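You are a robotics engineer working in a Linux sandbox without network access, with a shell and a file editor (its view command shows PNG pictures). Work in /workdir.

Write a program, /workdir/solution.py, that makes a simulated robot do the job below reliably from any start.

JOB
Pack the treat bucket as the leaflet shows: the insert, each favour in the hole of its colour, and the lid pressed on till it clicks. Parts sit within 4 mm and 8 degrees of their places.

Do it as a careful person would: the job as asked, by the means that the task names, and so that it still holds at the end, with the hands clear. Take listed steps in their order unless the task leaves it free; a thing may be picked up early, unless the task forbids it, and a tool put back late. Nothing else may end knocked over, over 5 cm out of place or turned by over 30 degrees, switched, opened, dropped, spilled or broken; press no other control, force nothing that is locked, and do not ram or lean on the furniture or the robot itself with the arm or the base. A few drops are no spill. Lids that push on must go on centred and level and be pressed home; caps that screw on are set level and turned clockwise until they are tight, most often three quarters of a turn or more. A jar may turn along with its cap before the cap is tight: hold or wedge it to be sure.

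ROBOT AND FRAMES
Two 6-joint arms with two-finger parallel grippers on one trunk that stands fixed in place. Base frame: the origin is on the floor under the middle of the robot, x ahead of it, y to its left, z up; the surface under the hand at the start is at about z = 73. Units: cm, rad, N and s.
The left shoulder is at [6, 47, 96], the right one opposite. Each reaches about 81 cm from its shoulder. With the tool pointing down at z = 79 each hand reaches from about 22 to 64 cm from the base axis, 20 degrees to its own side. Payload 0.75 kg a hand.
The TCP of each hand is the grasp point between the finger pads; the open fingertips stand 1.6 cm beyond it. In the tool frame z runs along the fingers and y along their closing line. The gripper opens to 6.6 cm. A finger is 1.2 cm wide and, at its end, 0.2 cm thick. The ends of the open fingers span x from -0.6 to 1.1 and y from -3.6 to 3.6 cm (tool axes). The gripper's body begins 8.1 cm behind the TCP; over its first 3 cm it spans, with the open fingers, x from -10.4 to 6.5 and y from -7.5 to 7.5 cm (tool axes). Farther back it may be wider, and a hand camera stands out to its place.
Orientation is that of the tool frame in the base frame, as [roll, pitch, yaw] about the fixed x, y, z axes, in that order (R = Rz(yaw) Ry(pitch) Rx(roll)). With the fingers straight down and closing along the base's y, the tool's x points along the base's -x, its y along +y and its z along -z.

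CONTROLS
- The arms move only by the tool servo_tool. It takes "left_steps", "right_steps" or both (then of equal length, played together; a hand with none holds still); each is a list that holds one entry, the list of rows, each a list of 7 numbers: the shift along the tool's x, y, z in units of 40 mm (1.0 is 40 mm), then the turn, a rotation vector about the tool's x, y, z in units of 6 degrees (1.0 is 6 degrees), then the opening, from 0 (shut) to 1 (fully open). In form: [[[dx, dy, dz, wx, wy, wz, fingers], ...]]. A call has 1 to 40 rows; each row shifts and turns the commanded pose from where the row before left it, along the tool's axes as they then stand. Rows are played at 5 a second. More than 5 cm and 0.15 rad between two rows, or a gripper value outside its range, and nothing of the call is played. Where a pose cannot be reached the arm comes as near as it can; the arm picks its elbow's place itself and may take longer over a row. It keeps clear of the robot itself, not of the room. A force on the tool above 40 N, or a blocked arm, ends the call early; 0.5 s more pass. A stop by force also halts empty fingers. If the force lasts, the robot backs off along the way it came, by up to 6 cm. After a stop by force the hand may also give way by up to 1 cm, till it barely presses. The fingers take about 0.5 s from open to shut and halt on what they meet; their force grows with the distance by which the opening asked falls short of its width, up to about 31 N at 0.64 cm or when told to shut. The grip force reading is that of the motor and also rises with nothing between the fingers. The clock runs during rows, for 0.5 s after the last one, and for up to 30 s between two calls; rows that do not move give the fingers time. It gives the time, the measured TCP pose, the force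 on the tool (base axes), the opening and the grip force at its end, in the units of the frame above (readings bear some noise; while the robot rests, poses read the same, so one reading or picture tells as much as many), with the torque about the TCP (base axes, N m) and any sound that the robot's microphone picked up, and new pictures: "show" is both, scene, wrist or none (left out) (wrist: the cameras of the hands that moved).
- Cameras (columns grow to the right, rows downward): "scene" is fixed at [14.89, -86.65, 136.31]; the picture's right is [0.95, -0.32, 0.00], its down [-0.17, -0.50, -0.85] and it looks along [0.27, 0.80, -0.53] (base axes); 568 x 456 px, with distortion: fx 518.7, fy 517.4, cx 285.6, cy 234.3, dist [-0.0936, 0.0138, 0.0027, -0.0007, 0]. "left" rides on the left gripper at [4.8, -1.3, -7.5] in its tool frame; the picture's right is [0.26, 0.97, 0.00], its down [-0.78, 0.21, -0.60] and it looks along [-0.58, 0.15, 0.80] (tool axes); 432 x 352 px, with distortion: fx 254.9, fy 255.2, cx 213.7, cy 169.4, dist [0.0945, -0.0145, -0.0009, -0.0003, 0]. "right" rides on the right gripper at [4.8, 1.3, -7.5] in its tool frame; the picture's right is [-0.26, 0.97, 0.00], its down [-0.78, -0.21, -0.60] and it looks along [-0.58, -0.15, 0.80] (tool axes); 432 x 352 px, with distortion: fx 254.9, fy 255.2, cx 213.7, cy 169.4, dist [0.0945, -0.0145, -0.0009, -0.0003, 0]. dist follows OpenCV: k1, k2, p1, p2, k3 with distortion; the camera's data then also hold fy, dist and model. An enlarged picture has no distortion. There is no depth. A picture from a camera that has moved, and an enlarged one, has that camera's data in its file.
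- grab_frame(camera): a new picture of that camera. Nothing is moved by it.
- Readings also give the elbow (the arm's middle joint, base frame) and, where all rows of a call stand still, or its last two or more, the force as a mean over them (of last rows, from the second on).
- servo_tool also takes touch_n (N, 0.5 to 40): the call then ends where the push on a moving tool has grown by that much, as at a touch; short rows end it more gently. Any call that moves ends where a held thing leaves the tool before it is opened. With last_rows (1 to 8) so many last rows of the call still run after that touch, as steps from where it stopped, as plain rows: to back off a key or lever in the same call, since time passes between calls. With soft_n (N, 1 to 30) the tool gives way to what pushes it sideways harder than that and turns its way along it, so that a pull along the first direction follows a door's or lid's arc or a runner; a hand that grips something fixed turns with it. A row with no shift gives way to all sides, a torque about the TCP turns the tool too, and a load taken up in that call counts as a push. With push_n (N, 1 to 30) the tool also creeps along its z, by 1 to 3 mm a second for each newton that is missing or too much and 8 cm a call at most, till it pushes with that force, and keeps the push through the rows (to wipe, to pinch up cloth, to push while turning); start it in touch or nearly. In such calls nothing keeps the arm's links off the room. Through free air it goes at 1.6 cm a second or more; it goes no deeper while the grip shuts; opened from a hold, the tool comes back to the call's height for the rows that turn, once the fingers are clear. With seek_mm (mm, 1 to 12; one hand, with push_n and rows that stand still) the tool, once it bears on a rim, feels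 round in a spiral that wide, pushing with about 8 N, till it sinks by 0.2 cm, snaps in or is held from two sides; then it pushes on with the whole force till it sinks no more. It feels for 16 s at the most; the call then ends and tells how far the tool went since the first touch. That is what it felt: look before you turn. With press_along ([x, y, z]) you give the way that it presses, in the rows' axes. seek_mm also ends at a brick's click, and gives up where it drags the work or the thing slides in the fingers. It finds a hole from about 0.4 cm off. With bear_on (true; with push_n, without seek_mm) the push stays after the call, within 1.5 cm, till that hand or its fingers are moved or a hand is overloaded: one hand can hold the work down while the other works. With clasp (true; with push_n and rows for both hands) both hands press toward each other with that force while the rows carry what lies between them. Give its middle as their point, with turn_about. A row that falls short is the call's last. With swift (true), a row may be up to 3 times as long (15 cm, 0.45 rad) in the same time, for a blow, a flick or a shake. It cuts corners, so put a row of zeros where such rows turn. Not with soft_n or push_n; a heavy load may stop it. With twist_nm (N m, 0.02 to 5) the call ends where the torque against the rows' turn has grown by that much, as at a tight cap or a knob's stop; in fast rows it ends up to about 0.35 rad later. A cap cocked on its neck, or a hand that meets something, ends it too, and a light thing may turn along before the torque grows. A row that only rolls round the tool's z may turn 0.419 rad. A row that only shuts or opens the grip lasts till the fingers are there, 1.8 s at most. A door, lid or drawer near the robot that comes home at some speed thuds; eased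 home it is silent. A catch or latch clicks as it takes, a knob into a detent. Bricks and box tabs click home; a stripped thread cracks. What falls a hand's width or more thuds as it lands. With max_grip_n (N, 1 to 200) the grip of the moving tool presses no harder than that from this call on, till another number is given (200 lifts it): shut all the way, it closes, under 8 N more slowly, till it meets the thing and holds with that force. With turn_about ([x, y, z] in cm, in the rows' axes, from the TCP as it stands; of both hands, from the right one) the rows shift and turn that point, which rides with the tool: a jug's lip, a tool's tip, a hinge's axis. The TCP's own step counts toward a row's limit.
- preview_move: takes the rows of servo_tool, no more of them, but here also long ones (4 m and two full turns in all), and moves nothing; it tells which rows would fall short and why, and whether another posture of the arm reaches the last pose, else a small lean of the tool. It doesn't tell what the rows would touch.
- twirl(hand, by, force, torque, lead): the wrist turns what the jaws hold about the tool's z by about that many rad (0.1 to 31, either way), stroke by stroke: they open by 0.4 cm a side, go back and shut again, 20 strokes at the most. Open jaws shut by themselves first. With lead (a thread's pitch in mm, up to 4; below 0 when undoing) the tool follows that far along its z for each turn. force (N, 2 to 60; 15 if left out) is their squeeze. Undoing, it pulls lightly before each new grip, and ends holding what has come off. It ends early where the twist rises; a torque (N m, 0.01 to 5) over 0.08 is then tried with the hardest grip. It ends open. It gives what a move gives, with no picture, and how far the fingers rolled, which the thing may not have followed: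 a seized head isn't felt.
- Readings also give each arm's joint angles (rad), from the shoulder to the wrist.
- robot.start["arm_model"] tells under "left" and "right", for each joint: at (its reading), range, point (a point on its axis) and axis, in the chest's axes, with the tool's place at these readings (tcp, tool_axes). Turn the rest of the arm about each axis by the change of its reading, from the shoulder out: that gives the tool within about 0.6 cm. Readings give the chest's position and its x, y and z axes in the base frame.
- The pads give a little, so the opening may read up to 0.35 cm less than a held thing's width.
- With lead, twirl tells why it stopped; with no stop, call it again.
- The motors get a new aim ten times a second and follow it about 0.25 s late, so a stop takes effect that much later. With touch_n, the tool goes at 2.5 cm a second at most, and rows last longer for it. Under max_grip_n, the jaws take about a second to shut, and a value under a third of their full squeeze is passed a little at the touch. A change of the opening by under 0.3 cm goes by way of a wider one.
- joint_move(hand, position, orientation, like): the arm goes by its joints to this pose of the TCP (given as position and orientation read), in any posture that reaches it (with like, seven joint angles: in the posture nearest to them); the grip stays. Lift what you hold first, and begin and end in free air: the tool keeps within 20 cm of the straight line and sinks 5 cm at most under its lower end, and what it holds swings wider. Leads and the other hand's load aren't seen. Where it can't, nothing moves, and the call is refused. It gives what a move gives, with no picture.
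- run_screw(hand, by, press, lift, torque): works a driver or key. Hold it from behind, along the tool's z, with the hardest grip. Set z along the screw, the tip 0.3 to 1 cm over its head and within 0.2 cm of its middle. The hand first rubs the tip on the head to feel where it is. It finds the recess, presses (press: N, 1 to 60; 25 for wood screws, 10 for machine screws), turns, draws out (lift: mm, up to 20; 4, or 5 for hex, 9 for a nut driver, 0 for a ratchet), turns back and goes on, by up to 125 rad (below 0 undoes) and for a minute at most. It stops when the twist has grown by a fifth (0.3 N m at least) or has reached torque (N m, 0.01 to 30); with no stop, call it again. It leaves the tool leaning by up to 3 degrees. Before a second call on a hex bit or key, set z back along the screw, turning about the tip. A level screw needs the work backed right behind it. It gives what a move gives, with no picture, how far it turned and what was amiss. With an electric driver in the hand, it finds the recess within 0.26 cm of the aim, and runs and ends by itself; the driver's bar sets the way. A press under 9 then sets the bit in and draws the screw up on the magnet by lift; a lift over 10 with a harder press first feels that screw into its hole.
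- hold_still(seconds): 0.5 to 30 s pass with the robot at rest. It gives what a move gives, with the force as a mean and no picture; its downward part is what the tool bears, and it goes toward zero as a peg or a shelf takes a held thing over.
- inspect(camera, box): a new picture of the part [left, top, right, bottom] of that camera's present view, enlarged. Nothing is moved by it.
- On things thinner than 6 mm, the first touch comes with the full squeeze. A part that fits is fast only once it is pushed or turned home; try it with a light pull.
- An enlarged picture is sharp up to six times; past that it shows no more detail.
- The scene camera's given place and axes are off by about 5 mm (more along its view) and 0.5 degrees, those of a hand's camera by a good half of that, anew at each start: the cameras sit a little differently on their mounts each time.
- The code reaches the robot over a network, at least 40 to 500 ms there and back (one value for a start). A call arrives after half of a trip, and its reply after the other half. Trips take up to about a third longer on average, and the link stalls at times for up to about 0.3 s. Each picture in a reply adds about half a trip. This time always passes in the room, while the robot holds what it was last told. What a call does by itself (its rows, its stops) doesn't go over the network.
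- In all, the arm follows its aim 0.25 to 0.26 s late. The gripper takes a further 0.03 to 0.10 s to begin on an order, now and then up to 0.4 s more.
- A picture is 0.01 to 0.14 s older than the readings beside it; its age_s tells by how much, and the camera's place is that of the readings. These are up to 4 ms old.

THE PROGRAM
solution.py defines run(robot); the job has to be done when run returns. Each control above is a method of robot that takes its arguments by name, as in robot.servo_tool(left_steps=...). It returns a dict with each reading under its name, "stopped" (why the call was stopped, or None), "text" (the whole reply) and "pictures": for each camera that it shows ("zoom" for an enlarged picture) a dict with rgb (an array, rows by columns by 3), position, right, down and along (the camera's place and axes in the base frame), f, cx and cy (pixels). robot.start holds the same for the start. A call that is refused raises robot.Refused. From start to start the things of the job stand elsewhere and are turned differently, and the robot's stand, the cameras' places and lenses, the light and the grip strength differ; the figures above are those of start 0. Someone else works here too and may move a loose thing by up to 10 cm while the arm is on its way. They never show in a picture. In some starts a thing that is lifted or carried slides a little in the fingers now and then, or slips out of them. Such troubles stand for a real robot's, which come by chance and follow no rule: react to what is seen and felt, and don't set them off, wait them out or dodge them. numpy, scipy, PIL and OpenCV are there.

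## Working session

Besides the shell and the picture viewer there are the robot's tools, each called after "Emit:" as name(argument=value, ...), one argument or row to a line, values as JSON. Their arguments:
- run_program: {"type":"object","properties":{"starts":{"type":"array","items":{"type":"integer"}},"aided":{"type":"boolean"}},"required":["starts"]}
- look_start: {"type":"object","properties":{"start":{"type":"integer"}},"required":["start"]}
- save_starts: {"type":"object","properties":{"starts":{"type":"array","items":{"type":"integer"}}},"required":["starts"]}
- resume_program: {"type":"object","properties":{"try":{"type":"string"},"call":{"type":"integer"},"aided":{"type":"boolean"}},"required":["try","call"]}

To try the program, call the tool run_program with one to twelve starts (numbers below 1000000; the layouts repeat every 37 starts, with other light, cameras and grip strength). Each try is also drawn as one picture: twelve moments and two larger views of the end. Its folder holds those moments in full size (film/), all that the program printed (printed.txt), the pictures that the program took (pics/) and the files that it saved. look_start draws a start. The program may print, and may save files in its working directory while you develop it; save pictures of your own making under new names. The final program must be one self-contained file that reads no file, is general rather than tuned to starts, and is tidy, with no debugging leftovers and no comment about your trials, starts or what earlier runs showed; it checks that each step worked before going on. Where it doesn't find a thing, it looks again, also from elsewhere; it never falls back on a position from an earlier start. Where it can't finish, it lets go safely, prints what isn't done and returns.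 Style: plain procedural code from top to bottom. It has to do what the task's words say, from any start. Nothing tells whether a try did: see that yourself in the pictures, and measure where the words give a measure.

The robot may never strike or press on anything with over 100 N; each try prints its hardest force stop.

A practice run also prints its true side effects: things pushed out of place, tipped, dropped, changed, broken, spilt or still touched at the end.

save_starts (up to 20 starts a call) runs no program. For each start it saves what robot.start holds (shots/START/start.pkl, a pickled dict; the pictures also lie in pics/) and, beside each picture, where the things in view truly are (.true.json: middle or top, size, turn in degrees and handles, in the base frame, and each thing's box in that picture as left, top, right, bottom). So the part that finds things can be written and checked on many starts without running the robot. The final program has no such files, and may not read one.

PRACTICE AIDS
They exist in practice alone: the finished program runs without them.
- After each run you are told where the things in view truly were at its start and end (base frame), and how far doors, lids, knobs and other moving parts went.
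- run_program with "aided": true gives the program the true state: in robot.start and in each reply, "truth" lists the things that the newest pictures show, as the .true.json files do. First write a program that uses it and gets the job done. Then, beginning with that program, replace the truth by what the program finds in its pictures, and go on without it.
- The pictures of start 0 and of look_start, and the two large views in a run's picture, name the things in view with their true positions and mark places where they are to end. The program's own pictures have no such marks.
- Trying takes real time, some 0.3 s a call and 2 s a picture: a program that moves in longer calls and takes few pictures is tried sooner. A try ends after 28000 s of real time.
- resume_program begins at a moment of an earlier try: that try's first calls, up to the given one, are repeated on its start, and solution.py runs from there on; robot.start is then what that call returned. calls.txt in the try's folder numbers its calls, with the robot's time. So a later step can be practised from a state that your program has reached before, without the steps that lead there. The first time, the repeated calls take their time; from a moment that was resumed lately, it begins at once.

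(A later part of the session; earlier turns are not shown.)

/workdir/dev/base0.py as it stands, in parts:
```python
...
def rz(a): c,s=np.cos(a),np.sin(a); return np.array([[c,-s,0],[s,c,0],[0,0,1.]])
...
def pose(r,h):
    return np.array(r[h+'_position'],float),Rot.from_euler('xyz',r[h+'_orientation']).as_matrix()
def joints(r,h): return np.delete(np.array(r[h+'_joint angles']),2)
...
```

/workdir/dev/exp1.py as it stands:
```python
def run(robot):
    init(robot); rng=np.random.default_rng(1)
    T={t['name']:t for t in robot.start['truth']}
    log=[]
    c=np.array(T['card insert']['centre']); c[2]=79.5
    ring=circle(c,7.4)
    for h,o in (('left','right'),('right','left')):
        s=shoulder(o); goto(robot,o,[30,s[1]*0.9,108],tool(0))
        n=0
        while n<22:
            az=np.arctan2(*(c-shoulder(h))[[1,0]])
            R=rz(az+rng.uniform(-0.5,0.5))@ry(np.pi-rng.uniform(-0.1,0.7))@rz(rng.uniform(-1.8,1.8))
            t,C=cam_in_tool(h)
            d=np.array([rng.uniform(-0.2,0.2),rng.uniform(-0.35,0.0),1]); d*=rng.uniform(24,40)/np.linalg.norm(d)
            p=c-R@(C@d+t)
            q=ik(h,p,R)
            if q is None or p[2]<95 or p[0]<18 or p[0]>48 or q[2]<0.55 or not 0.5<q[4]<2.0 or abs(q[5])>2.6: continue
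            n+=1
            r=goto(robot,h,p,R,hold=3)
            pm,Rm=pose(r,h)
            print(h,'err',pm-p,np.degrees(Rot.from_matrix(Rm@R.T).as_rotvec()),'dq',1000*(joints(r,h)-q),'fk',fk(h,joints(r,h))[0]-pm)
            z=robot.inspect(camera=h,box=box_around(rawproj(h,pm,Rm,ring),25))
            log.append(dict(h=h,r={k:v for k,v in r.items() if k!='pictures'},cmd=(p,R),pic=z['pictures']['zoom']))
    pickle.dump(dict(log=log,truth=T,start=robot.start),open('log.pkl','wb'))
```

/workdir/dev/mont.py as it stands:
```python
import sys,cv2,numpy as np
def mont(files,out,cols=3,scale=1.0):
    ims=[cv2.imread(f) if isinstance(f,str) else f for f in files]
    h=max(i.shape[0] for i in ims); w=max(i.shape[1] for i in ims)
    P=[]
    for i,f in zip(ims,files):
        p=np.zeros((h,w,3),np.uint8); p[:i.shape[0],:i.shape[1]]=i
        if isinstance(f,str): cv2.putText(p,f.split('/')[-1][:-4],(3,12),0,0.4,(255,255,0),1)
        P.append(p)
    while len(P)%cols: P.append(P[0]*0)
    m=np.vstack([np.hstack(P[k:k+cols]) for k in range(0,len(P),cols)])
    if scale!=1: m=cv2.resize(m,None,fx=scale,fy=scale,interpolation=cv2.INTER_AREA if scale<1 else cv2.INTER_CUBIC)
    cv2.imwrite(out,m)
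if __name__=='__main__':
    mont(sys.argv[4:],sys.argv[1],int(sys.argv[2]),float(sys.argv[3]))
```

```bash
cd /workdir; ls runs runs/006*; cat runs/006*/printed.txt | cut -c1-220
```

```text
runs:
003_start11
004_start11
005_start11
006_start42
006_start5
006_start9

runs/006_start42:
calls.txt
film
film.png
log.pkl
pics
printed.txt
solution.py

runs/006_start5:
calls.txt
film
film.png
log.pkl
pics
printed.txt
solution.py

runs/006_start9:
calls.txt
film
film.png
log.pkl
pics
printed.txt
solution.py
left err [ 0.18 -0.14 -0.4 ] [ 0.54 -0.07  0.08] dq [-1.52 16.54 -4.81 -8.51 -3.5   3.  ] fk [ 0.02 -0.04 -0.03]
left err [ 0.01 -0.16 -0.1 ] [0.01 0.13 0.01] dq [ 1.84  9.7  -5.1   2.2  -2.56  0.83] fk [ 0.02 -0.06 -0.04]
left err [ 0.03 -0.06 -0.13] [ 0.15 -0.08 -0.15] dq [ 1.04  7.65 -3.42 -0.81 -0.94 -3.45] fk [ 0.01 -0.05 -0.  ]
left err [-0.18  0.15  0.13] [-0.28  0.09  0.12] dq [-2.17 -7.72  8.74  4.9  -2.11 -0.99] fk [ 0.02 -0.04 -0.06]
left err [ 0.14 -0.11 -0.33] [ 0.19  0.06 -0.19] dq [-1.01  8.79  0.55 -0.48 -4.23 -6.77] fk [-0.02 -0.    0.01]
left err [ 0.09 -0.04 -0.35] [ 0.12  0.26 -0.11] dq [-0.48 12.68  1.45  0.6  -6.95 -3.87] fk [ 0.03  0.01 -0.07]
left err [-0.06  0.12 -0.03] [-0.5  -0.04  0.22] dq [ -2.54  -7.26  11.55   2.96 -10.7    0.71] fk [ 0.02 -0.02 -0.03]
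left err [-0.07 -0.01 -0.11] [-0.05  0.03 -0.5 ] dq [ -0.63   4.87   1.62   4.83   1.8  -15.12] fk [-0.   -0.02 -0.05]
left err [0.08 0.12 0.13] [-0.35 -0.17  0.1 ] dq [-3.53 -3.95  2.58  2.46 -3.79 -2.92] fk [-0.01 -0.04 -0.03]
left err [ 0.13 -0.11 -0.49] [ 0.73  0.49 -0.09] dq [ -1.3   19.83 -10.     0.1    5.78  -2.16] fk [ 0.01  0.01 -0.03]
left err [ 0.08 -0.04 -0.09] [ 0.08  0.08 -0.05] dq [-0.92  7.69 -3.97  0.14 -1.01 -4.5 ] fk [ 0.05 -0.02 -0.03]
left err [ 0.07  0.14 -0.4 ] [ 0.3  -0.03  0.01] dq [ -2.49   4.49   8.53  -3.28 -10.51  -0.66] fk [ 0.03 -0.08  0.04]
left err [-0.07 -0.04  0.25] [-0.33 -0.06  0.  ] dq [ 0.74 -3.68 -3.08  3.58  1.06 -1.54] fk [ 0.02 -0.06  0.02]
left err [ 0.04 -0.19 -0.43] [ 0.46  0.36 -0.05] dq [ 0.1  16.41 -7.36  2.63  0.17 -3.  ] fk [ 0.05 -0.04  0.  ]
left err [0.   0.21 0.06] [-0.19 -0.12  0.03] dq [-1.62 -7.29  8.49  0.6  -4.58 -1.47] fk [-0.   -0.06 -0.01]
left err [ 0.04 -0.07  0.48] [-0.32 -0.58  0.04] dq [ 3.63 -5.02 -9.2  -7.89  4.35  4.75] fk [ 0.01 -0.04  0.  ]
left err [ 0.   -0.11 -0.26] [ 0.5  -0.01 -0.15] dq [ 3.78  9.21 -4.3  -5.21  0.46  1.46] fk [ 0.03 -0.03  0.02]
left err [0.08 0.13 0.45] [-0.13 -0.34  0.23] dq [-1.25 -7.23 -4.58 -4.27  7.11  3.39] fk [ 0.04 -0.06  0.01]
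left err [-0.23  0.07  0.01] [-0.24 -0.29 -0.  ] dq [ 4.42 -7.59 12.56 -4.03 -8.82  6.26] fk [ 0.06 -0.03 -0.02]
left err [ 0.18 -0.14 -0.55] [ 0.73 -0.39 -0.11] dq [  2.72  14.72   0.67 -11.58  -4.48  -1.5 ] fk [ 0.01 -0.04 -0.07]
left err [ 0.04 -0.24  0.09] [ 0.06 -0.32  0.04] dq [ 10.97  10.57  -8.37 -13.07  -0.94  17.23] fk [ 0.01 -0.07 -0.01]
left err [0.02 0.16 0.17] [ 0.23 -0.35 -0.02] dq [ 0.84 -3.15  3.15 -6.69  3.03  1.5 ] fk [-0.01 -0.   -0.14]
right err [ 0.09 -0.04  0.14] [-0.16 -0.03 -0.18] dq [ -1.64   7.6  -18.16  -4.2   11.56   1.83] fk [ 0.1   0.01 -0.02]
right err [ 0.06  0.1  -1.05] [-1.14 -0.34  0.12] dq [  4.36  21.58   0.77 -11.06  -3.97   1.3 ] fk [-0.02  0.03 -0.08]
right err [ 0.05  0.08 -0.58] [-0.59  0.14 -0.16] dq [ 2.54 16.06 -3.32 -9.97 -2.73  9.03] fk [ 0.05  0.05 -0.05]
right err [ 0.27 -0.18  0.11] [ 0.03 -0.5  -0.03] dq [-2.91 -6.28  9.78 -7.59 -5.94 -1.81] fk [ 0.    0.03 -0.06]
right err [ 0.03  0.02 -1.06] [-1.2   0.27 -0.48] dq [  2.64  25.72  -6.49 -10.12   5.12  12.15] fk [ 0.02 -0.01 -0.11]
right err [-0.06  0.08 -0.03] [ 0.14 -0.38  0.26] dq [  5.02  -2.54   9.44  -2.61 -10.17  -2.01] fk [-0.07  0.08 -0.12]
right err [ 0.27 -0.05  0.22] [ 0.25 -0.28 -0.45] dq [-2.94  1.65 -5.36 -2.9   0.6   2.43] fk [-0.03  0.02 -0.13]
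right err [ 0.1  -0.26  0.12] [ 0.12  0.06 -0.47] dq [-4.88 -5.26  8.34  0.95 -3.8   1.12] fk [ 0.03  0.02 -0.09]
right err [ 0.24 -0.04 -0.4 ] [-0.31  0.35 -0.06] dq [-5.71 14.09 -1.75  2.87 -1.16 -7.05] fk [ 0.01  0.04 -0.08]
right err [ 0.05 -0.31  0.02] [-0.15 -0.06 -0.1 ] dq [-2.22 -5.87  9.25 -2.11 -0.09 -0.81] fk [ 0.01  0.03 -0.06]
right err [-0.07 -0.2  -0.02] [-0.28 -0.58  0.08] dq [ 3.69 -7.79 14.7  -9.05 -6.48 -1.01] fk [-0.01  0.07 -0.04]
right err [-0.07  0.11 -0.88] [-0.83  0.74 -0.29] dq [ 2.42 20.68 -2.82  0.8   1.94  6.36] fk [ 0.01  0.03 -0.06]
right err [-0.1   0.04  0.18] [-0.07 -0.27  0.14] dq [  3.97   4.61 -11.15  -3.17   7.99  -1.38] fk [-0.05  0.05 -0.08]
right err [ 0.16  0.27 -0.65] [-0.79  0.24 -0.26] dq [ -0.05  27.06 -19.9   -1.19   9.75   2.23] fk [-0.03  0.01 -0.12]
right err [ 0.19 -0.2   0.08] [-0.13 -0.29 -0.04] dq [-2.29 -6.33  9.64 -5.5  -2.23 -2.8 ] fk [ 0.    0.03 -0.02]
right err [-0.01  0.1  -0.73] [-1.24  0.27 -0.36] dq [ 4.12 22.89 -9.91 -5.32 10.17  8.72] fk [-0.02  0.06 -0.02]
right err [ 0.2  -0.17  0.05] [-0.19 -0.32  0.23] dq [-1.92 -0.47  1.71 -4.58  0.64 -8.12] fk [-0.03  0.07 -0.07]
right err [ 0.07  0.06 -0.12] [-0.02  0.41 -0.15] dq [-0.65  9.54 -7.55  2.59  4.24  1.82] fk [ 0.02  0.05 -0.05]
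right err [-0.22 -0.05 -0.06] [-0.14  0.36  0.03] dq [ 1.97 -0.37  3.15  2.04  3.96  0.19] fk [ 0.02  0.01 -0.04]
right err [-0.12 -0.11  0.14] [-0.16 -0.1   0.1 ] dq [ 1.55 -2.74  1.03 -2.34  5.26  0.16] fk [ 0.05 -0.   -0.04]
right err [ 0.14  0.07 -0.83] [-1.1   0.06 -0.09] dq [-1.26 20.99 -4.72 -3.03  2.61 -0.2 ] fk [ 0.01  0.06 -0.04]
right err [ 0.1  -0.21  0.41] [-0.11 -0.1  -0.18] dq [-3.94 -6.11 -5.67 -5.01 12.88  2.74] fk [ 0.03  0.04 -0.02]
left err [ 0.07 -0.01 -0.39] [0.38 0.3  0.2 ] dq [-1.52 11.54 -0.81  2.49 -1.5   2.  ] fk [-0.02 -0.04 -0.04]
left err [-0.02 -0.22 -0.02] [ 0.02  0.21 -0.11] dq [ 1.84  9.7  -7.1   4.2  -0.56 -3.17] fk [ 0.03 -0.04 -0.07]
left err [-0.01 -0.21 -0.23] [ 0.17 -0.03 -0.26] dq [ 4.04 12.65 -3.42 -0.81 -7.94  0.55] fk [ 0.05 -0.04 -0.01]
left err [-0.08  0.04  0.04] [-0.28  0.5   0.09] dq [-4.17  2.28 -1.26  7.9   3.89 -0.99] fk [ 0.07 -0.   -0.09]
left err [ 0.19  0.03 -0.18] [0.11 0.16 0.1 ] dq [-6.01  5.79 -1.45 -0.48 -3.23 -4.77] fk [ 0.08 -0.04  0.02]
left err [ 0.1  -0.15 -0.1 ] [-0.24  0.43 -0.2 ] dq [-0.48 12.68 -6.55  7.6   4.05 -8.87] fk [-0.02 -0.03 -0.06]
left err [-0.24  0.03 -0.01] [-0.6   0.14  0.04] dq [-0.54 -8.26 11.55  8.96 -8.7  -0.29] fk [ 0.03 -0.04 -0.01]
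left err [-0.21  0.01 -0.16] [-0.26  0.5  -0.65] dq [ -4.63   4.87   1.62  11.83   8.8  -20.12] fk [ 0.06 -0.03  0.02]
left err [-0.35  0.13 -0.08] [-0.5   0.35  0.39] dq [ -2.53 -10.95  18.58   9.46  -8.79   2.08] fk [0.07 0.01 0.01]
left err [ 0.2  -0.19 -0.49] [ 0.37  0.42 -0.21] dq [ -1.3   21.83 -12.     0.1    0.78  -8.16] fk [ 0.04 -0.03 -0.07]
left err [ 0.17 -0.07 -0.15] [ 0.17  0.31 -0.03] dq [-1.92 12.69 -7.97  2.14  0.99 -4.5 ] fk [ 0.04 -0.05 -0.01]
left err [ 0.06  0.11 -0.41] [0.1  0.31 0.04] dq [ -7.49   4.49   8.53   5.72 -11.51  -7.66] fk [ 0.03 -0.07  0.04]
left err [-0.23 -0.11  0.07] [-0.18  0.08 -0.11] dq [ 3.74 -3.68  3.92  3.58 -2.94  0.46] fk [ 0.02 -0.03 -0.01]
left err [ 0.07 -0.02 -0.31] [ 0.63  0.48 -0.1 ] dq [-1.9  14.41 -7.36  2.63  7.17 -4.  ] fk [ 0.   -0.05 -0.04]
left err [-0.05  0.22  0.2 ] [-0.04 -0.17 -0.08] dq [ 0.38 -8.29  6.49 -0.4  -1.58 -1.47] fk [-0.02 -0.07 -0.04]
left err [-0.1  -0.05  0.38] [-0.34 -0.45  0.15] dq [ 3.63 -6.02 -2.2  -3.89 -0.65  6.75] fk [ 0.05 -0.02 -0.06]
left err [ 0.21 -0.17 -0.65] [0.53 0.04 0.08] dq [ 0.78 18.21 -2.3  -4.21 -5.54  0.46] fk [-0.03 -0.02 -0.01]
left err [0.05 0.03 0.44] [-0.16 -0.13 -0.  ] dq [-1.25 -5.23 -6.58  1.73  7.11 -3.61] fk [ 0.01 -0.05 -0.02]
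left err [-0.08  0.15  0.06] [-0.22  0.07  0.13] dq [-0.58 -7.59 10.56  2.97 -5.82  1.26] fk [ 0.   -0.04 -0.03]
left err [-0.05 -0.23 -0.48] [ 0.67 -0.19  0.22] dq [ 6.72 14.72 -3.33 -9.58 -0.48  9.5 ] fk [ 0.04 -0.02 -0.02]
left err [-0.24 -0.21 -0.15] [-0.25  0.08  0.01] dq [14.97  5.57  2.63 -4.07 -5.94 18.23] fk [-0.03 -0.03 -0.04]
left err [-0.04  0.13  0.09] [ 0.11 -0.29 -0.31] dq [ 0.84 -3.15  3.15 -1.69 -0.97 -7.5 ] fk [-0.   -0.07 -0.04]
right err [ 0.16 -0.02  0.19] [-0.16 -0.03 -0.36] dq [ -1.64   9.6  -20.16  -4.2   11.56   4.83] fk [ 0.06  0.02 -0.12]
right err [ 0.37  0.17 -1.09] [-1.4  -0.12  0.11] dq [ -1.64  32.58 -19.23  -9.06   9.03  -5.7 ] fk [-0.02  0.05 -0.  ]
right err [-0.03  0.02 -0.63] [-0.79  0.25 -0.35] dq [  4.54  14.06  -2.32 -13.97   1.27  19.03] fk [0.04 0.05 0.02]
right err [ 0.18 -0.14  0.13] [-0.16 -0.28 -0.03] dq [-0.91 -0.28 -0.22 -4.59  3.06 -1.81] fk [-0.06  0.05 -0.11]
right err [ 0.11 -0.07 -1.02] [-0.79  0.61 -0.47] dq [-2.36 21.72 -1.49  0.88  0.12  5.15] fk [-0.01  0.01 -0.1 ]
right err [-0.06 -0.23 -0.01] [ 0.29  0.11 -0.02] dq [ -3.98 -13.54  24.44   4.39 -14.17  -2.01] fk [ 0.05  0.02 -0.05]
right err [ 0.11 -0.23  0.51] [ 0.52  0.04 -0.56] dq [ -4.94 -11.35   2.64   4.1    2.6    4.43] fk [-0.01  0.02  0.01]
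right err [ 0.07 -0.42  0.04] [-0.03  0.39 -0.48] dq [-7.88 -5.26 10.34  3.95  1.2   0.12] fk [ 0.05  0.02 -0.11]
right err [ 0.07 -0.16 -0.5 ] [-0.4   0.42 -0.16] dq [-4.71  8.09  6.25  0.87 -5.16 -4.05] fk [ 0.07  0.03 -0.01]
right err [ 0.07 -0.11  0.02] [-0.03 -0.04 -0.07] dq [-1.22 -0.87  1.25 -1.11 -0.09 -0.81] fk [-0.01  0.06 -0.02]
right err [ 0.02 -0.13 -0.13] [-0.23 -0.2  -0.18] dq [ 0.69 -3.79 10.7  -4.05 -4.48  0.99] fk [-0.02  0.02 -0.02]
right err [ 0.04 -0.01 -0.92] [-0.71  1.26 -0.3 ] dq [-4.58 22.68 -4.82  7.8   5.94  1.36] fk [ 0.05  0.   -0.06]
right err [-0.08  0.04  0.11] [-0.19  0.17  0.05] dq [ -0.03   6.61 -13.15   3.83   8.99  -4.38] fk [ 0.02  0.04 -0.08]
right err [ 0.03  0.29 -0.82] [-0.95  0.48 -0.14] dq [ -0.05  28.06 -19.9    3.81   9.75   2.23] fk [ 0.01  0.03 -0.  ]
right err [ 0.24 -0.07  0.18] [-0.   -0.08  0.13] dq [ -4.29   3.67 -11.36  -0.5    6.77  -7.8 ] fk [-0.    0.04 -0.05]
right err [-0.06  0.18 -0.56] [-0.87  0.49 -0.15] dq [  2.12  21.89 -11.91   1.68   9.17   2.72] fk [ 0.02  0.05 -0.09]
right err [ 0.19 -0.28  0.42] [-0.2  -0.12  0.02] dq [ -3.92   1.53 -14.29  -2.58  16.64  -6.12] fk [ 0.01  0.08 -0.08]
right err [0.09 0.01 0.02] [ 0.05  0.32 -0.29] dq [-2.65  6.54 -7.55  2.59  6.24  1.82] fk [ 0.03  0.01 -0.07]
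right err [-0.01 -0.29  0.08] [ 0.09  0.48 -0.12] dq [-7.03 -4.37  6.15  9.04  1.96 -6.81] fk [ 0.05  0.04 -0.07]
right err [ 0.02 -0.2   0.15] [-0.03  0.09  0.09] dq [-2.45 -3.74  4.03  2.66  3.26 -5.84] fk [ 0.01  0.02 -0.1 ]
right err [ 0.2   0.02 -0.64] [-1.14  0.34  0.02] dq [-6.26 19.99 -7.72  5.97 11.61 -8.2 ] fk [ 0.03 -0.01 -0.14]
right err [-0.01 -0.1   0.28] [-0.16  0.3   0.1 ] dq [ -3.94  -1.11 -10.67   1.99  17.88  -0.26] fk [0.07 0.04 0.04]
left err [ 0.15 -0.01 -0.33] [ 0.54 -0.07  0.27] dq [  0.49  11.02  -4.2  -10.54   2.12   7.18] fk [-0.01 -0.07  0.02]
left err [-0.02 -0.16 -0.1 ] [-0.03  0.17  0.08] dq [ 0.95  7.49 -5.05  4.35 -1.75  1.49] fk [ 0.03 -0.06  0.  ]
left err [-0.04 -0.11 -0.18] [ 0.19  0.03 -0.07] dq [ 4.7   8.02 -3.75 -3.29 -2.    4.14] fk [ 0.01 -0.08  0.03]
left err [-0.28 -0.02 -0.09] [-0.47  0.22 -0.09] dq [  1.31  -8.62  17.01   6.79 -11.03  -1.94] fk [ 0.04 -0.05 -0.02]
left err [ 0.    0.01 -0.01] [-0.04 -0.54 -0.14] dq [ 5.08 -0.02  2.01 -9.77 -3.15  6.71] fk [-0.01 -0.07  0.03]
left err [-0.27  0.22  0.05] [-0.04 -0.28  0.17] dq [  4.31 -12.05  15.5   -3.45  -6.33   7.88] fk [ 0.03 -0.02 -0.05]
left err [-0.02 -0.13 -0.07] [ 0.04  0.29 -0.05] dq [ 2.61  5.58 -2.77  1.76 -0.01  0.87] fk [ 0.04 -0.01 -0.02]
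left err [-0.06  0.23  0.13] [-0.44  0.18  0.29] dq [-7.21 -5.47  6.82  6.69 -1.57 -2.19] fk [ 0.07  0.   -0.11]
left err [-0.07 -0.09 -0.03] [-0.09  0.46 -0.59] dq [ -1.1    8.01  -7.13   4.73  10.52 -10.68] fk [ 0.07 -0.02  0.01]
left err [-0.06  0.1   0.08] [-0.3  -0.14  0.29] dq [-2.55 -5.91  7.39  1.92 -5.89  2.44] fk [ 0.06  0.   -0.02]
left err [ 0.13 -0.03 -0.6 ] [ 0.69  0.27 -0.03] dq [-0.91 18.34 -4.46 -4.35 -0.33 -3.19] fk [ 0.05  0.   -0.07]
left err [ 0.05  0.   -0.16] [ 0.28 -0.13  0.03] dq [ 3.99  6.47 -1.14 -7.29 -4.78  4.32] fk [ 0.01 -0.09 -0.04]
left err [-0.02  0.16 -0.54] [ 0.41  0.2  -0.11] dq [ -3.22   6.41  13.05  -0.33 -10.18  -4.26] fk [ 0.04 -0.01 -0.05]
left err [0.05 0.04 0.04] [-0.05  0.11  0.08] dq [-1.62  2.58 -4.    1.14  2.79 -0.17] fk [ 0.01 -0.02 -0.05]
left err [ 0.08 -0.21 -0.42] [ 0.48  0.42 -0.26] dq [  0.74  19.6  -10.29   0.47   2.94  -5.67] fk [ 0.04 -0.03 -0.1 ]
left err [-0.05  0.17  0.08] [ 0.19 -0.26  0.12] dq [ 2.05 -3.25  3.52 -5.74  2.54  2.29] fk [ 0.02 -0.03 -0.04]
left err [-0.08 -0.11  0.49] [-0.18 -0.51 -0.05] dq [  4.91  -2.65 -11.7   -5.92   8.49   4.43] fk [ 0.03 -0.02 -0.03]
left err [-0.02 -0.18 -0.42] [0.59 0.14 0.16] dq [ 3.81 14.1  -5.55 -2.31  1.75  6.16] fk [ 0.02 -0.03 -0.02]
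left err [0.16 0.01 0.06] [ 0.14 -0.35  0.25] dq [-2.67  6.33 -4.68 -6.81  3.6   1.71] fk [ 0.04 -0.05 -0.04]
left err [-0.13  0.23  0.16] [ 0.16 -0.38 -0.38] dq [ 2.67 -9.01  7.99 -4.74 -0.23 -5.23] fk [-0.   -0.07  0.01]
left err [0.01 0.06 0.16] [ 0.17 -0.3   0.09] dq [ 1.56  0.71 -4.53 -5.26  4.92  0.23] fk [ 0.   -0.03 -0.05]
left err [-0.04 -0.19 -0.48] [ 0.76 -0.27 -0.09] dq [ 7.42 13.94 -4.98 -9.16  1.67  3.29] fk [-0.02 -0.06  0.02]
right err [-0.08 -0.5  -0.09] [-0.35 -0.   -0.42] dq [ -1.67 -12.08  12.9   -5.48   3.11   6.44] fk [0.02 0.03 0.04]
right err [-0.12 -0.14  0.17] [ 0.05  0.18 -0.03] dq [-0.05 -7.    9.62  1.4  -2.12  0.36] fk [ 0.01  0.04 -0.09]
right err [ 0.34  0.14 -0.85] [-0.9  -0.33  0.1 ] dq [ -1.74  22.58  -8.37 -10.77  -0.71  -3.53] fk [ 0.04  0.01 -0.03]
right err [ 0.01  0.14 -0.48] [-0.61  0.45 -0.25] dq [ 4.71 16.08 -8.91 -7.49  5.85 13.95] fk [-0.01  0.07 -0.01]
right err [ 0.22 -0.18  0.18] [-0.15 -0.58  0.17] dq [-1.03 -1.89 -0.04 -9.27  1.24 -5.14] fk [ 0.    0.08 -0.07]
right err [ 0.02 -0.08 -0.86] [-0.86  0.59 -0.37] dq [-0.16 18.51 -2.28 -1.91  2.04  4.89] fk [ 0.01  0.05 -0.05]
right err [-0.08 -0.08  0.05] [-0.04 -0.06  0.13] dq [-0.27 -3.52  5.25  0.22 -0.98 -3.47] fk [ 0.03  0.   -0.04]
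right err [ 0.25 -0.1   0.44] [ 0.42 -0.04 -0.46] dq [-5.34 -2.1  -7.11  2.36  4.1  -0.64] fk [-0.01  0.02 -0.11]
right err [ 0.16  0.04 -0.31] [-0.4   0.23  0.26] dq [-1.45 13.91 -4.32 -1.26  1.93 -6.24] fk [-0.    0.02 -0.09]
right err [ 0.07 -0.31  0.08] [-0.07  0.01 -0.2 ] dq [-5.13 -6.11  7.12  2.19  1.18 -3.69] fk [ 0.05  0.02 -0.06]
right err [ 0.18 -0.25  0.05] [-0.23 -0.19  0.14] dq [-3.76 -2.78  3.03 -2.04  2.22 -6.59] fk [-0.    0.06 -0.02]
right err [-0.06  0.14 -0.81] [-0.5   0.94 -0.35] dq [ 1.14 18.21 -1.61  6.3  -0.92  6.19] fk [-0.01  0.06 -0.02]
right err [ 0.04 -0.17  0.06] [-0.06  0.38  0.27] dq [-3.95 -2.73  3.95  8.58  0.8  -9.65] fk [-0.02  0.05 -0.09]
right err [ 0.14  0.25 -0.5 ] [-0.61  0.27  0.01] dq [ -0.95  24.05 -19.72   1.12   8.46  -3.38] fk [ 0.02  0.04 -0.09]
right err [ 0.04 -0.08  0.18] [-0.01 -0.37  0.23] dq [-0.07 -2.97  3.93 -5.86 -0.9  -5.66] fk [ 0.06 -0.01 -0.14]
right err [ 0.08  0.13 -0.53] [-0.93  0.24 -0.01] dq [  1.46  21.42 -11.9   -2.88   9.13  -0.53] fk [-0.    0.06 -0.07]
right err [ 0.21 -0.13  0.18] [-0.16 -0.08  0.12] dq [ -4.42   2.11 -10.29   0.99   8.6   -9.67] fk [-0.03  0.05  0.02]
right err [0.17 0.09 0.12] [0.11 0.14 0.  ] dq [ -2.42   7.19 -13.41   2.37   7.24  -1.79] fk [0.06 0.01 0.  ]
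right err [0.07 0.04 0.23] [-0.43  0.18  0.12] dq [ -0.44  20.71 -42.14   1.72  27.85  -2.65] fk [-0.03  0.09 -0.11]
right err [-0.05 -0.04 -0.71] [-1.01  0.91 -0.57] dq [ 1.97 17.06 -6.46 -0.42  9.81 10.35] fk [-0.02  0.1   0.07]
right err [-0.15 -0.14  0.05] [-0.17  0.27  0.07] dq [ 1.36 -1.53  2.07  4.01  5.56 -3.4 ] fk [-0.04  0.04 -0.07]
right err [ 0.21  0.01 -0.54] [-0.93  0.13  0.04] dq [-4.75 15.96 -6.55  2.7   6.38 -8.09] fk [ 0.    0.05 -0.03]
```

```bash
cd /workdir; python3 dev/mont.py out/m.png 4 1 runs/006_start5/pics/00[1-4]_zoom.png runs/006_start42/pics/02[5-8]_zoom.png runs/006_start9/pics/03[1-4]_zoom.png
```

```text
(no output)
```

View /workdir/out/m.png

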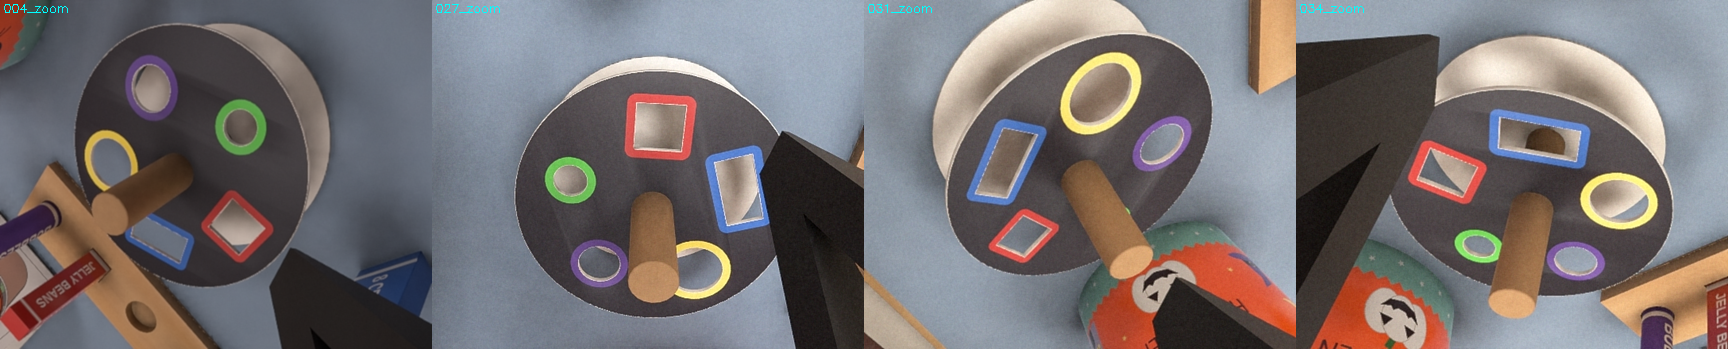

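```bash
cd /workdir; cat > dev/fit1.py <<'E'
import sys; sys.path.insert(0,'dev')
from base0 import *
from scipy.optimize import least_squares
from scipy.ndimage import map_coordinates, gaussian_filter
HUE={'blue':(215,20,0.42),'red':(0,10,0.45),'green':(112,25,0.35),'purple':(268,25,0.3),'yellow':(50,10,0.35)}
def mask(rgb,c):
    hsv=cv2.cvtColor(rgb.astype(np.float32)/255,cv2.COLOR_RGB2HSV)
    h,w,s=HUE[c]
    return (abs((hsv[...,0]-h+180)%360-180)<w)&(hsv[...,1]>s)&(hsv[...,2]>0.15)
ORDER=['blue','red','green','purple','yellow']
def ringpts(g,i,n=48):
    rad,ang,a,b,rc=g[i]
    if ORDER[i] in('blue','red'):
        t=np.linspace(-1,1,n//4)
        P=np.r_[np.c_[a+0*t,t*(b-rc)],np.c_[-a+0*t,t*(b-rc)],np.c_[t*(a-rc),b+0*t],np.c_[t*(a-rc),-b+0*t]]
        N=np.repeat([[1,0],[-1,0],[0,1],[0,-1]],n//4,0)*1.
    else:
        t=np.linspace(0,2*np.pi,n,endpoint=False); N=np.c_[np.cos(t),np.sin(t)]; P=N*a
    A=rz(ang)
    return np.c_[P+[rad,0],0*P[:,0]]@A.T,np.c_[N,0*P[:,0]]@A.T
def proj(pic,x,X):
    c=X@Rot.from_rotvec(x[:3]).as_matrix().T+x[3:]
    return c[:,:2]/c[:,2:]*pic['f']+[pic['cx'],pic['cy']]
G=np.array([[4.6,0,1.35,2.3,0.45],[4.6,1.2566,1.6,1.6,0.45],[4.6,2.513,1.3,0,0],[4.6,3.77,1.6,0,0],[4.6,5.027,1.95,0,0]])
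def edges(pic,x,P,N,score,w):
    u=proj(pic,x,P); v=proj(pic,x,P+0.01*np.cross([0,0,1],N))-u; n=np.c_[v[:,1],-v[:,0]]; n/=np.linalg.norm(n,axis=1)[:,None]
    n*=np.sign(((proj(pic,x,P+0.01*N)-u)*n).sum(1))[:,None]
    s=np.arange(-w,w+.01,0.5); S=u[:,None]+s[None,:,None]*n[:,None]
    val=map_coordinates(score,[S[...,1],S[...,0]],order=1,mode='nearest')
    d=(val[:,:-2]-val[:,2:]); k=d.argmax(1).clip(1,d.shape[1]-2); i=np.arange(len(k))
    a,b,c=d[i,k-1],d[i,k],d[i,k+1]; off=(0.5*(a-c)/np.minimum(a-2*b+c,-1e-6)).clip(-1,1)
    ok=(b>0.4*np.percentile(b,75))&(b>3)&(u[:,0]>3)&(u[:,1]>3)&(u[:,0]<score.shape[1]-4)&(u[:,1]<score.shape[0]-4)
    return u+(s[k+1]+0.5*off)[:,None]*n,n,ok
def chroma(rgb,c):
    f=rgb.astype(np.float32); R,Gr,B=f[...,0],f[...,1],f[...,2]
    return gaussian_filter({'blue':B-R,'red':R-Gr,'green':Gr-B,'purple':B-Gr,'yellow':R-B}[c],0.7)
def initial(pic,T):
    C=np.stack([pic['right'],pic['down'],pic['along']],1)
    c=np.array(T['centre']); c[2]=79.5
    pts=[];obj=[]
    for i,col in enumerate(ORDER):
        m=mask(pic['rgb'],col).astype(np.uint8)
        cs,hi=cv2.findContours(m,cv2.RETR_CCOMP,cv2.CHAIN_APPROX_NONE)
        best=[(cv2.contourArea(k),k) for k,h in zip(cs,hi[0] if hi is not None else []) if h[3]>=0 and cv2.contourArea(k)>200]
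        if best:
            k=max(best,key=lambda b:b[0])[1]; M=cv2.moments(k); pts.append([M['m10']/M['m00'],M['m01']/M['m00']]); obj.append(rz(G[i,1])@[G[i,0],0,0])
    if len(pts)<2: return None
    pts=np.array(pts);obj=np.array(obj); bb=None
    for yaw in np.arange(0,6.28,1.0):
        x0=np.r_[Rot.from_matrix(C.T@rz(yaw)).as_rotvec(),C.T@(c-pic['position'])]
        f=lambda x:np.r_[(proj(pic,x,obj)-pts).ravel(),30*(C@Rot.from_rotvec(x[:3]).as_matrix())[:2,2],0.2*(x[3:]-x0[3:])]
        r=least_squares(f,x0,loss='soft_l1')
        if bb is None or r.cost<bb.cost: bb=r
    return bb.x
if __name__=='__main__':
    data=[]
    for run in sys.argv[1:]:
        L=pickle.load(open(f'runs/{run}/log.pkl','rb'))
        for e in L['log']:
            e['run']=run; e['T']=L['truth']['card insert']; e['x']=initial(e['pic'],e['T'])
            if e['x'] is not None:
                e['sc']=[chroma(e['pic']['rgb'],c) for c in ORDER]; data.append(e)
    print(len(data))
    def model(G): 
        o=[ringpts(G,i) for i in range(5)]; return o
    for it,w in enumerate([10,6,4,3,3,3]):
        M=model(G); PP=np.vstack([m[0] for m in M])
        for e in data:
            o=[edges(e['pic'],e['x'],*M[i],e['sc'][i],w) for i in range(5)]
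            e['u'],e['n'],e['ok']=[np.concatenate([a[k] for a in o]) for k in range(3)]
            r=least_squares(lambda x:((proj(e['pic'],x,PP)-e['u'])*e['n']).sum(1)[e['ok']],e['x'],loss='cauchy',f_scale=w/6)
            e['x']=r.x; e['in']=(abs(r.fun)<0.7).sum(); e['rms']=np.median(abs(r.fun))
        good=[e for e in data if e['in']>np.percentile([e['in'] for e in data],40)]
        def f(g):
            GG=G.copy(); GG[:,:4]=g.reshape(5,4); P=np.vstack([m[0] for m in model(GG)])
            return np.concatenate([((proj(e['pic'],e['x'],P)-e['u'])*e['n']).sum(1)[e['ok']] for e in good]+[1e-2*(g-G[:,:4].ravel())])
        G[:,:4]=least_squares(f,G[:,:4].ravel(),loss='cauchy',f_scale=w/6).x.reshape(5,4)
        print(it,np.median([e['in'] for e in data]),np.median([e['rms'] for e in data]))
    np.set_printoptions(precision=3); print(G, np.degrees(G[:,1]))
    for e in data: del e['sc']
    pickle.dump((G,data),open('out/fit1.pkl','wb'))
    # mean rectified picture
    acc=[]
    g=np.mgrid[-8:8:800j,-8:8:800j]; X=np.c_[g[1].ravel(),-g[0].ravel(),0*g[0].ravel()]
    for e in good[::2]:
        u=proj(e['pic'],e['x'],X).astype(np.float32).reshape(800,800,2)
        acc.append(cv2.remap(e['pic']['rgb'],u,None,cv2.INTER_CUBIC))
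    m=np.median(acc,0).astype(np.uint8); cv2.imwrite('out/rect.png',m[...,::-1])
E
time python3 dev/fit1.py 006_start5 006_start42 006_start9
```

```text
132
0 127.0 0.6108994104095504
1 219.0 0.09276042476407503
2 219.0 0.07847298917045605
3 219.0 0.07657270298557692
4 219.0 0.07743845335584956
5 219.0 0.07828336630126834
[[ 4.564 -0.     1.392  2.334  0.45 ]
 [ 4.567  1.257  1.638  1.639  0.45 ]
 [ 4.568  2.514  1.336  0.     0.   ]
 [ 4.567  3.769  1.632  0.     0.   ]
 [ 4.567  5.026  1.99   0.     0.   ]] [ -0.014  71.992 144.017 215.971 287.995]
real	0m24.605s
user	0m26.848s
sys	0m1.338s
```

View /workdir/out/rect.png

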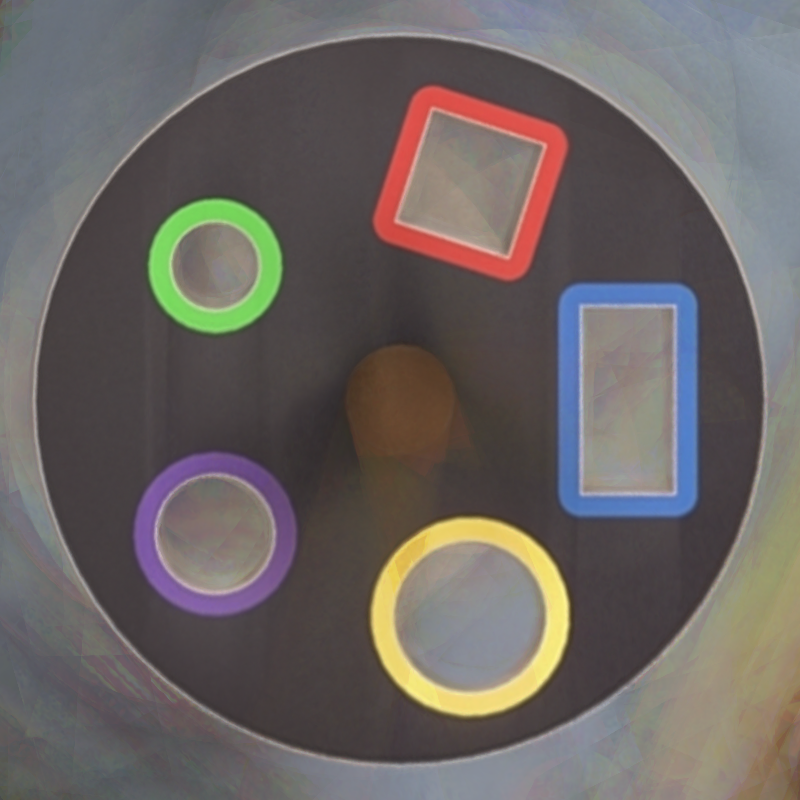

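```bash
cd /workdir; cat > dev/err1.py <<'E'
import sys; sys.path.insert(0,'dev')
from base0 import *
G,data=pickle.load(open('out/fit1.pkl','rb'))
k=4.6/4.567
for e in data:
    pic=e['pic']; C=np.stack([pic['right'],pic['down'],pic['along']],1)
    Rco=Rot.from_rotvec(e['x'][:3]).as_matrix(); t=e['x'][3:]*k
    Ro=C@Rco; po=pic['position']+C@t
    e['Ro']=Ro; e['po']=po
    p,R=pose(e['r'],e['h']); e['mount']=(R.T@(pic['position']-p),R.T@C)
    yaw=np.degrees(np.arctan2(Ro[1,0],Ro[0,0]))-e['T']['yaw']
    e['dy']=(yaw+180)%360-180
for run in ['006_start5','006_start9']:
  for h in ['left','right']:
    D=[e for e in data if e['run']==run and e['h']==h]
    print(run,h,np.mean([e['mount'][0] for e in D],0),np.round(np.mean([e['mount'][1] for e in D],0).T.ravel(),4).tolist())
    for e in D[:9]:
        print('  q',joints(e['r'],h),'in',e['in'],'pos',e['po']-e['T']['centre'],'nrm',np.degrees(e['Ro'][:2,2]),'yaw %.1f'%e['dy'])
pickle.dump((G,data),open('out/fit1b.pkl','wb'))
E
python3 dev/err1.py
```

```text
006_start5 left [ 4.82 -1.28 -7.46] [0.2569, 0.9664, 0.0, -0.776, 0.2063, -0.5961, -0.5761, 0.1531, 0.8029]
  q [ 1.21 -0.12  2.12 -0.32  0.53  1.78] in 212 pos [-0.22 -1.61  0.38] nrm [-1.87  1.51] yaw 88.0
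  q [ 1.02 -0.2   2.15 -0.1   0.98  0.27] in 191 pos [ 0.22 -1.39  0.43] nrm [-2.34  1.09] yaw 88.4
  q [ 0.96 -0.25  2.29  0.15  0.58  0.43] in 217 pos [ 0.47 -0.92  0.44] nrm [-2.76  0.75] yaw 89.0
  q [ 0.61  0.2   1.3   0.07  1.55 -1.54] in 210 pos [ 1.37 -0.64 -0.71] nrm [-3.02  0.04] yaw 89.4
  q [ 0.99 -0.02  1.61  0.    1.56 -0.38] in 228 pos [ 1.05 -1.47  0.14] nrm [-2.54  1.05] yaw 89.1
  q [ 0.45 -0.22  2.11  0.31  1.09 -0.94] in 226 pos [ 1.   -0.03 -0.62] nrm [-3.05 -0.7 ] yaw 89.4
  q [ 0.73  0.06  1.6   0.02  1.37 -1.35] in 221 pos [ 1.08 -0.89 -0.31] nrm [-2.98  0.38] yaw 89.1
  q [ 0.42 -0.4   2.37  0.57  0.89 -1.85] in 225 pos [ 1.01  0.21 -0.51] nrm [-3.12 -1.12] yaw 90.0
  q [ 0.7   0.29  1.44 -0.01  1.44 -1.83] in 178 pos [ 0.72 -0.84 -0.61] nrm [-3.   0.5] yaw 88.9
006_start5 right [ 4.74  1.18 -7.49] [-0.2556, 0.9668, -0.0008, -0.7757, -0.2056, -0.5966, -0.577, -0.1519, 0.8025]
  q [ 0.94  0.72  0.74  0.09  1.45 -1.44] in 219 pos [-0.11 -0.62  0.31] nrm [ 0.95 -1.39] yaw 91.9
  q [1.26 0.52 1.04 0.03 1.49 0.93] in 225 pos [-1.85  0.62 -0.23] nrm [ 2.15 -0.6 ] yaw 91.7
  q [ 0.96  0.17  1.75 -0.02  0.73 -1.67] in 208 pos [ 0.28 -0.73  0.26] nrm [ 0.49 -0.98] yaw 90.5
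  q [ 1.32  0.61  0.89 -0.05  1.58  0.83] in 216 pos [-1.88  0.44 -0.48] nrm [ 2.23 -0.25] yaw 91.9
  q [ 1.06  0.48  1.31 -0.11  1.08 -0.92] in 212 pos [-0.46 -0.88  0.02] nrm [ 1.15 -0.71] yaw 91.0
  q [ 0.99  0.48  0.85 -0.01  1.77 -0.75] in 223 pos [-1.56 -0.15  0.4 ] nrm [ 1.59 -1.17] yaw 92.4
  q [ 1.03  0.56  1.02 -0.06  1.37 -1.11] in 223 pos [-0.54 -0.63  0.19] nrm [ 1.29 -0.96] yaw 91.6
  q [ 0.72  0.6   0.82  0.19  1.38 -2.18] in 231 pos [ 0.18 -0.4   0.75] nrm [ 0.34 -1.9 ] yaw 91.8
  q [ 0.85 -0.09  1.92  0.22  0.92 -1.71] in 215 pos [ 0.07 -0.28  0.56] nrm [ 0.31 -1.46] yaw 90.6
006_start9 left [ 4.83 -1.28 -7.47] [0.2563, 0.9666, -0.0002, -0.7752, 0.2054, -0.5973, -0.5773, 0.1533, 0.802]
  q [ 1.18 -0.04  2.02 -0.3   0.54  1.74] in 203 pos [ 0.4  -0.82  0.05] nrm [-3.06 -0.42] yaw 87.5
  q [ 1.01 -0.11  2.06 -0.1   0.98  0.26] in 221 pos [ 0.65 -0.07 -0.28] nrm [-2.96 -1.3 ] yaw 87.9
  q [ 0.95 -0.16  2.2   0.15  0.58  0.44] in 229 pos [ 0.24 -0.09 -0.54] nrm [-2.79 -1.34] yaw 87.7
  q [ 0.63  0.29  1.17  0.07  1.58 -1.51] in 225 pos [ 1.67  1.24 -1.56] nrm [-2.62 -2.86] yaw 89.8
  q [ 1.42 -0.3   2.12 -0.45  1.06  0.95] in 222 pos [ 1.09 -1.08  0.93] nrm [-3.18  0.13] yaw 88.1
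  q [ 1.    0.06  1.51 -0.    1.58 -0.38] in 230 pos [ 1.99  0.63 -0.28] nrm [-3.19 -1.7 ] yaw 89.3
  q [ 0.49 -0.14  2.04  0.29  1.07 -0.89] in 198 pos [ 0.26  1.27 -1.97] nrm [-2.02 -3.04] yaw 88.4
  q [ 0.73  0.15  1.47  0.02  1.41 -1.34] in 215 pos [ 1.57  0.98 -1.18] nrm [-2.87 -2.55] yaw 89.2
  q [ 0.48 -0.3   2.29  0.55  0.84 -1.79] in 203 pos [-0.01  1.   -1.94] nrm [-1.92 -3.15] yaw 88.3
006_start9 right [ 4.93  1.36 -7.58] [-0.255, 0.9669, 0.0007, -0.776, -0.2042, -0.5968, -0.5769, -0.1527, 0.8024]
  q [ 1.13 -0.18  2.04  0.02  0.83  0.04] in 213 pos [-0.91  0.31  0.68] nrm [-1.16 -1.06] yaw 91.2
  q [ 0.89  0.64  0.88  0.1   1.39 -1.45] in 212 pos [0.08 0.05 0.27] nrm [-1.29 -1.36] yaw 91.5
  q [1.22 0.47 1.13 0.02 1.45 0.93] in 223 pos [-1.12  1.07  0.34] nrm [-0.23 -1.37] yaw 91.6
  q [ 0.92  0.14  1.78 -0.01  0.72 -1.68] in 216 pos [-0.11 -0.09  0.59] nrm [-1.58 -1.16] yaw 91.1
  q [ 1.28  0.56  0.98 -0.05  1.54  0.83] in 218 pos [-1.18  1.07  0.19] nrm [-0.13 -1.21] yaw 91.8
  q [ 1.02  0.45  1.37 -0.11  1.06 -0.92] in 216 pos [-0.53 -0.07  0.38] nrm [-1.05 -1.1 ] yaw 91.6
  q [ 0.95  0.43  0.92 -0.01  1.75 -0.76] in 225 pos [-0.6   0.54  0.52] nrm [-0.77 -1.33] yaw 91.9
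  q [ 0.99  0.53  1.09 -0.06  1.34 -1.12] in 217 pos [-0.34  0.13  0.34] nrm [-0.95 -1.2 ] yaw 91.7
  q [ 0.81 -0.12  1.94  0.22  0.92 -1.72] in 218 pos [0.14 0.07 0.79] nrm [-1.83 -1.21] yaw 90.9
```

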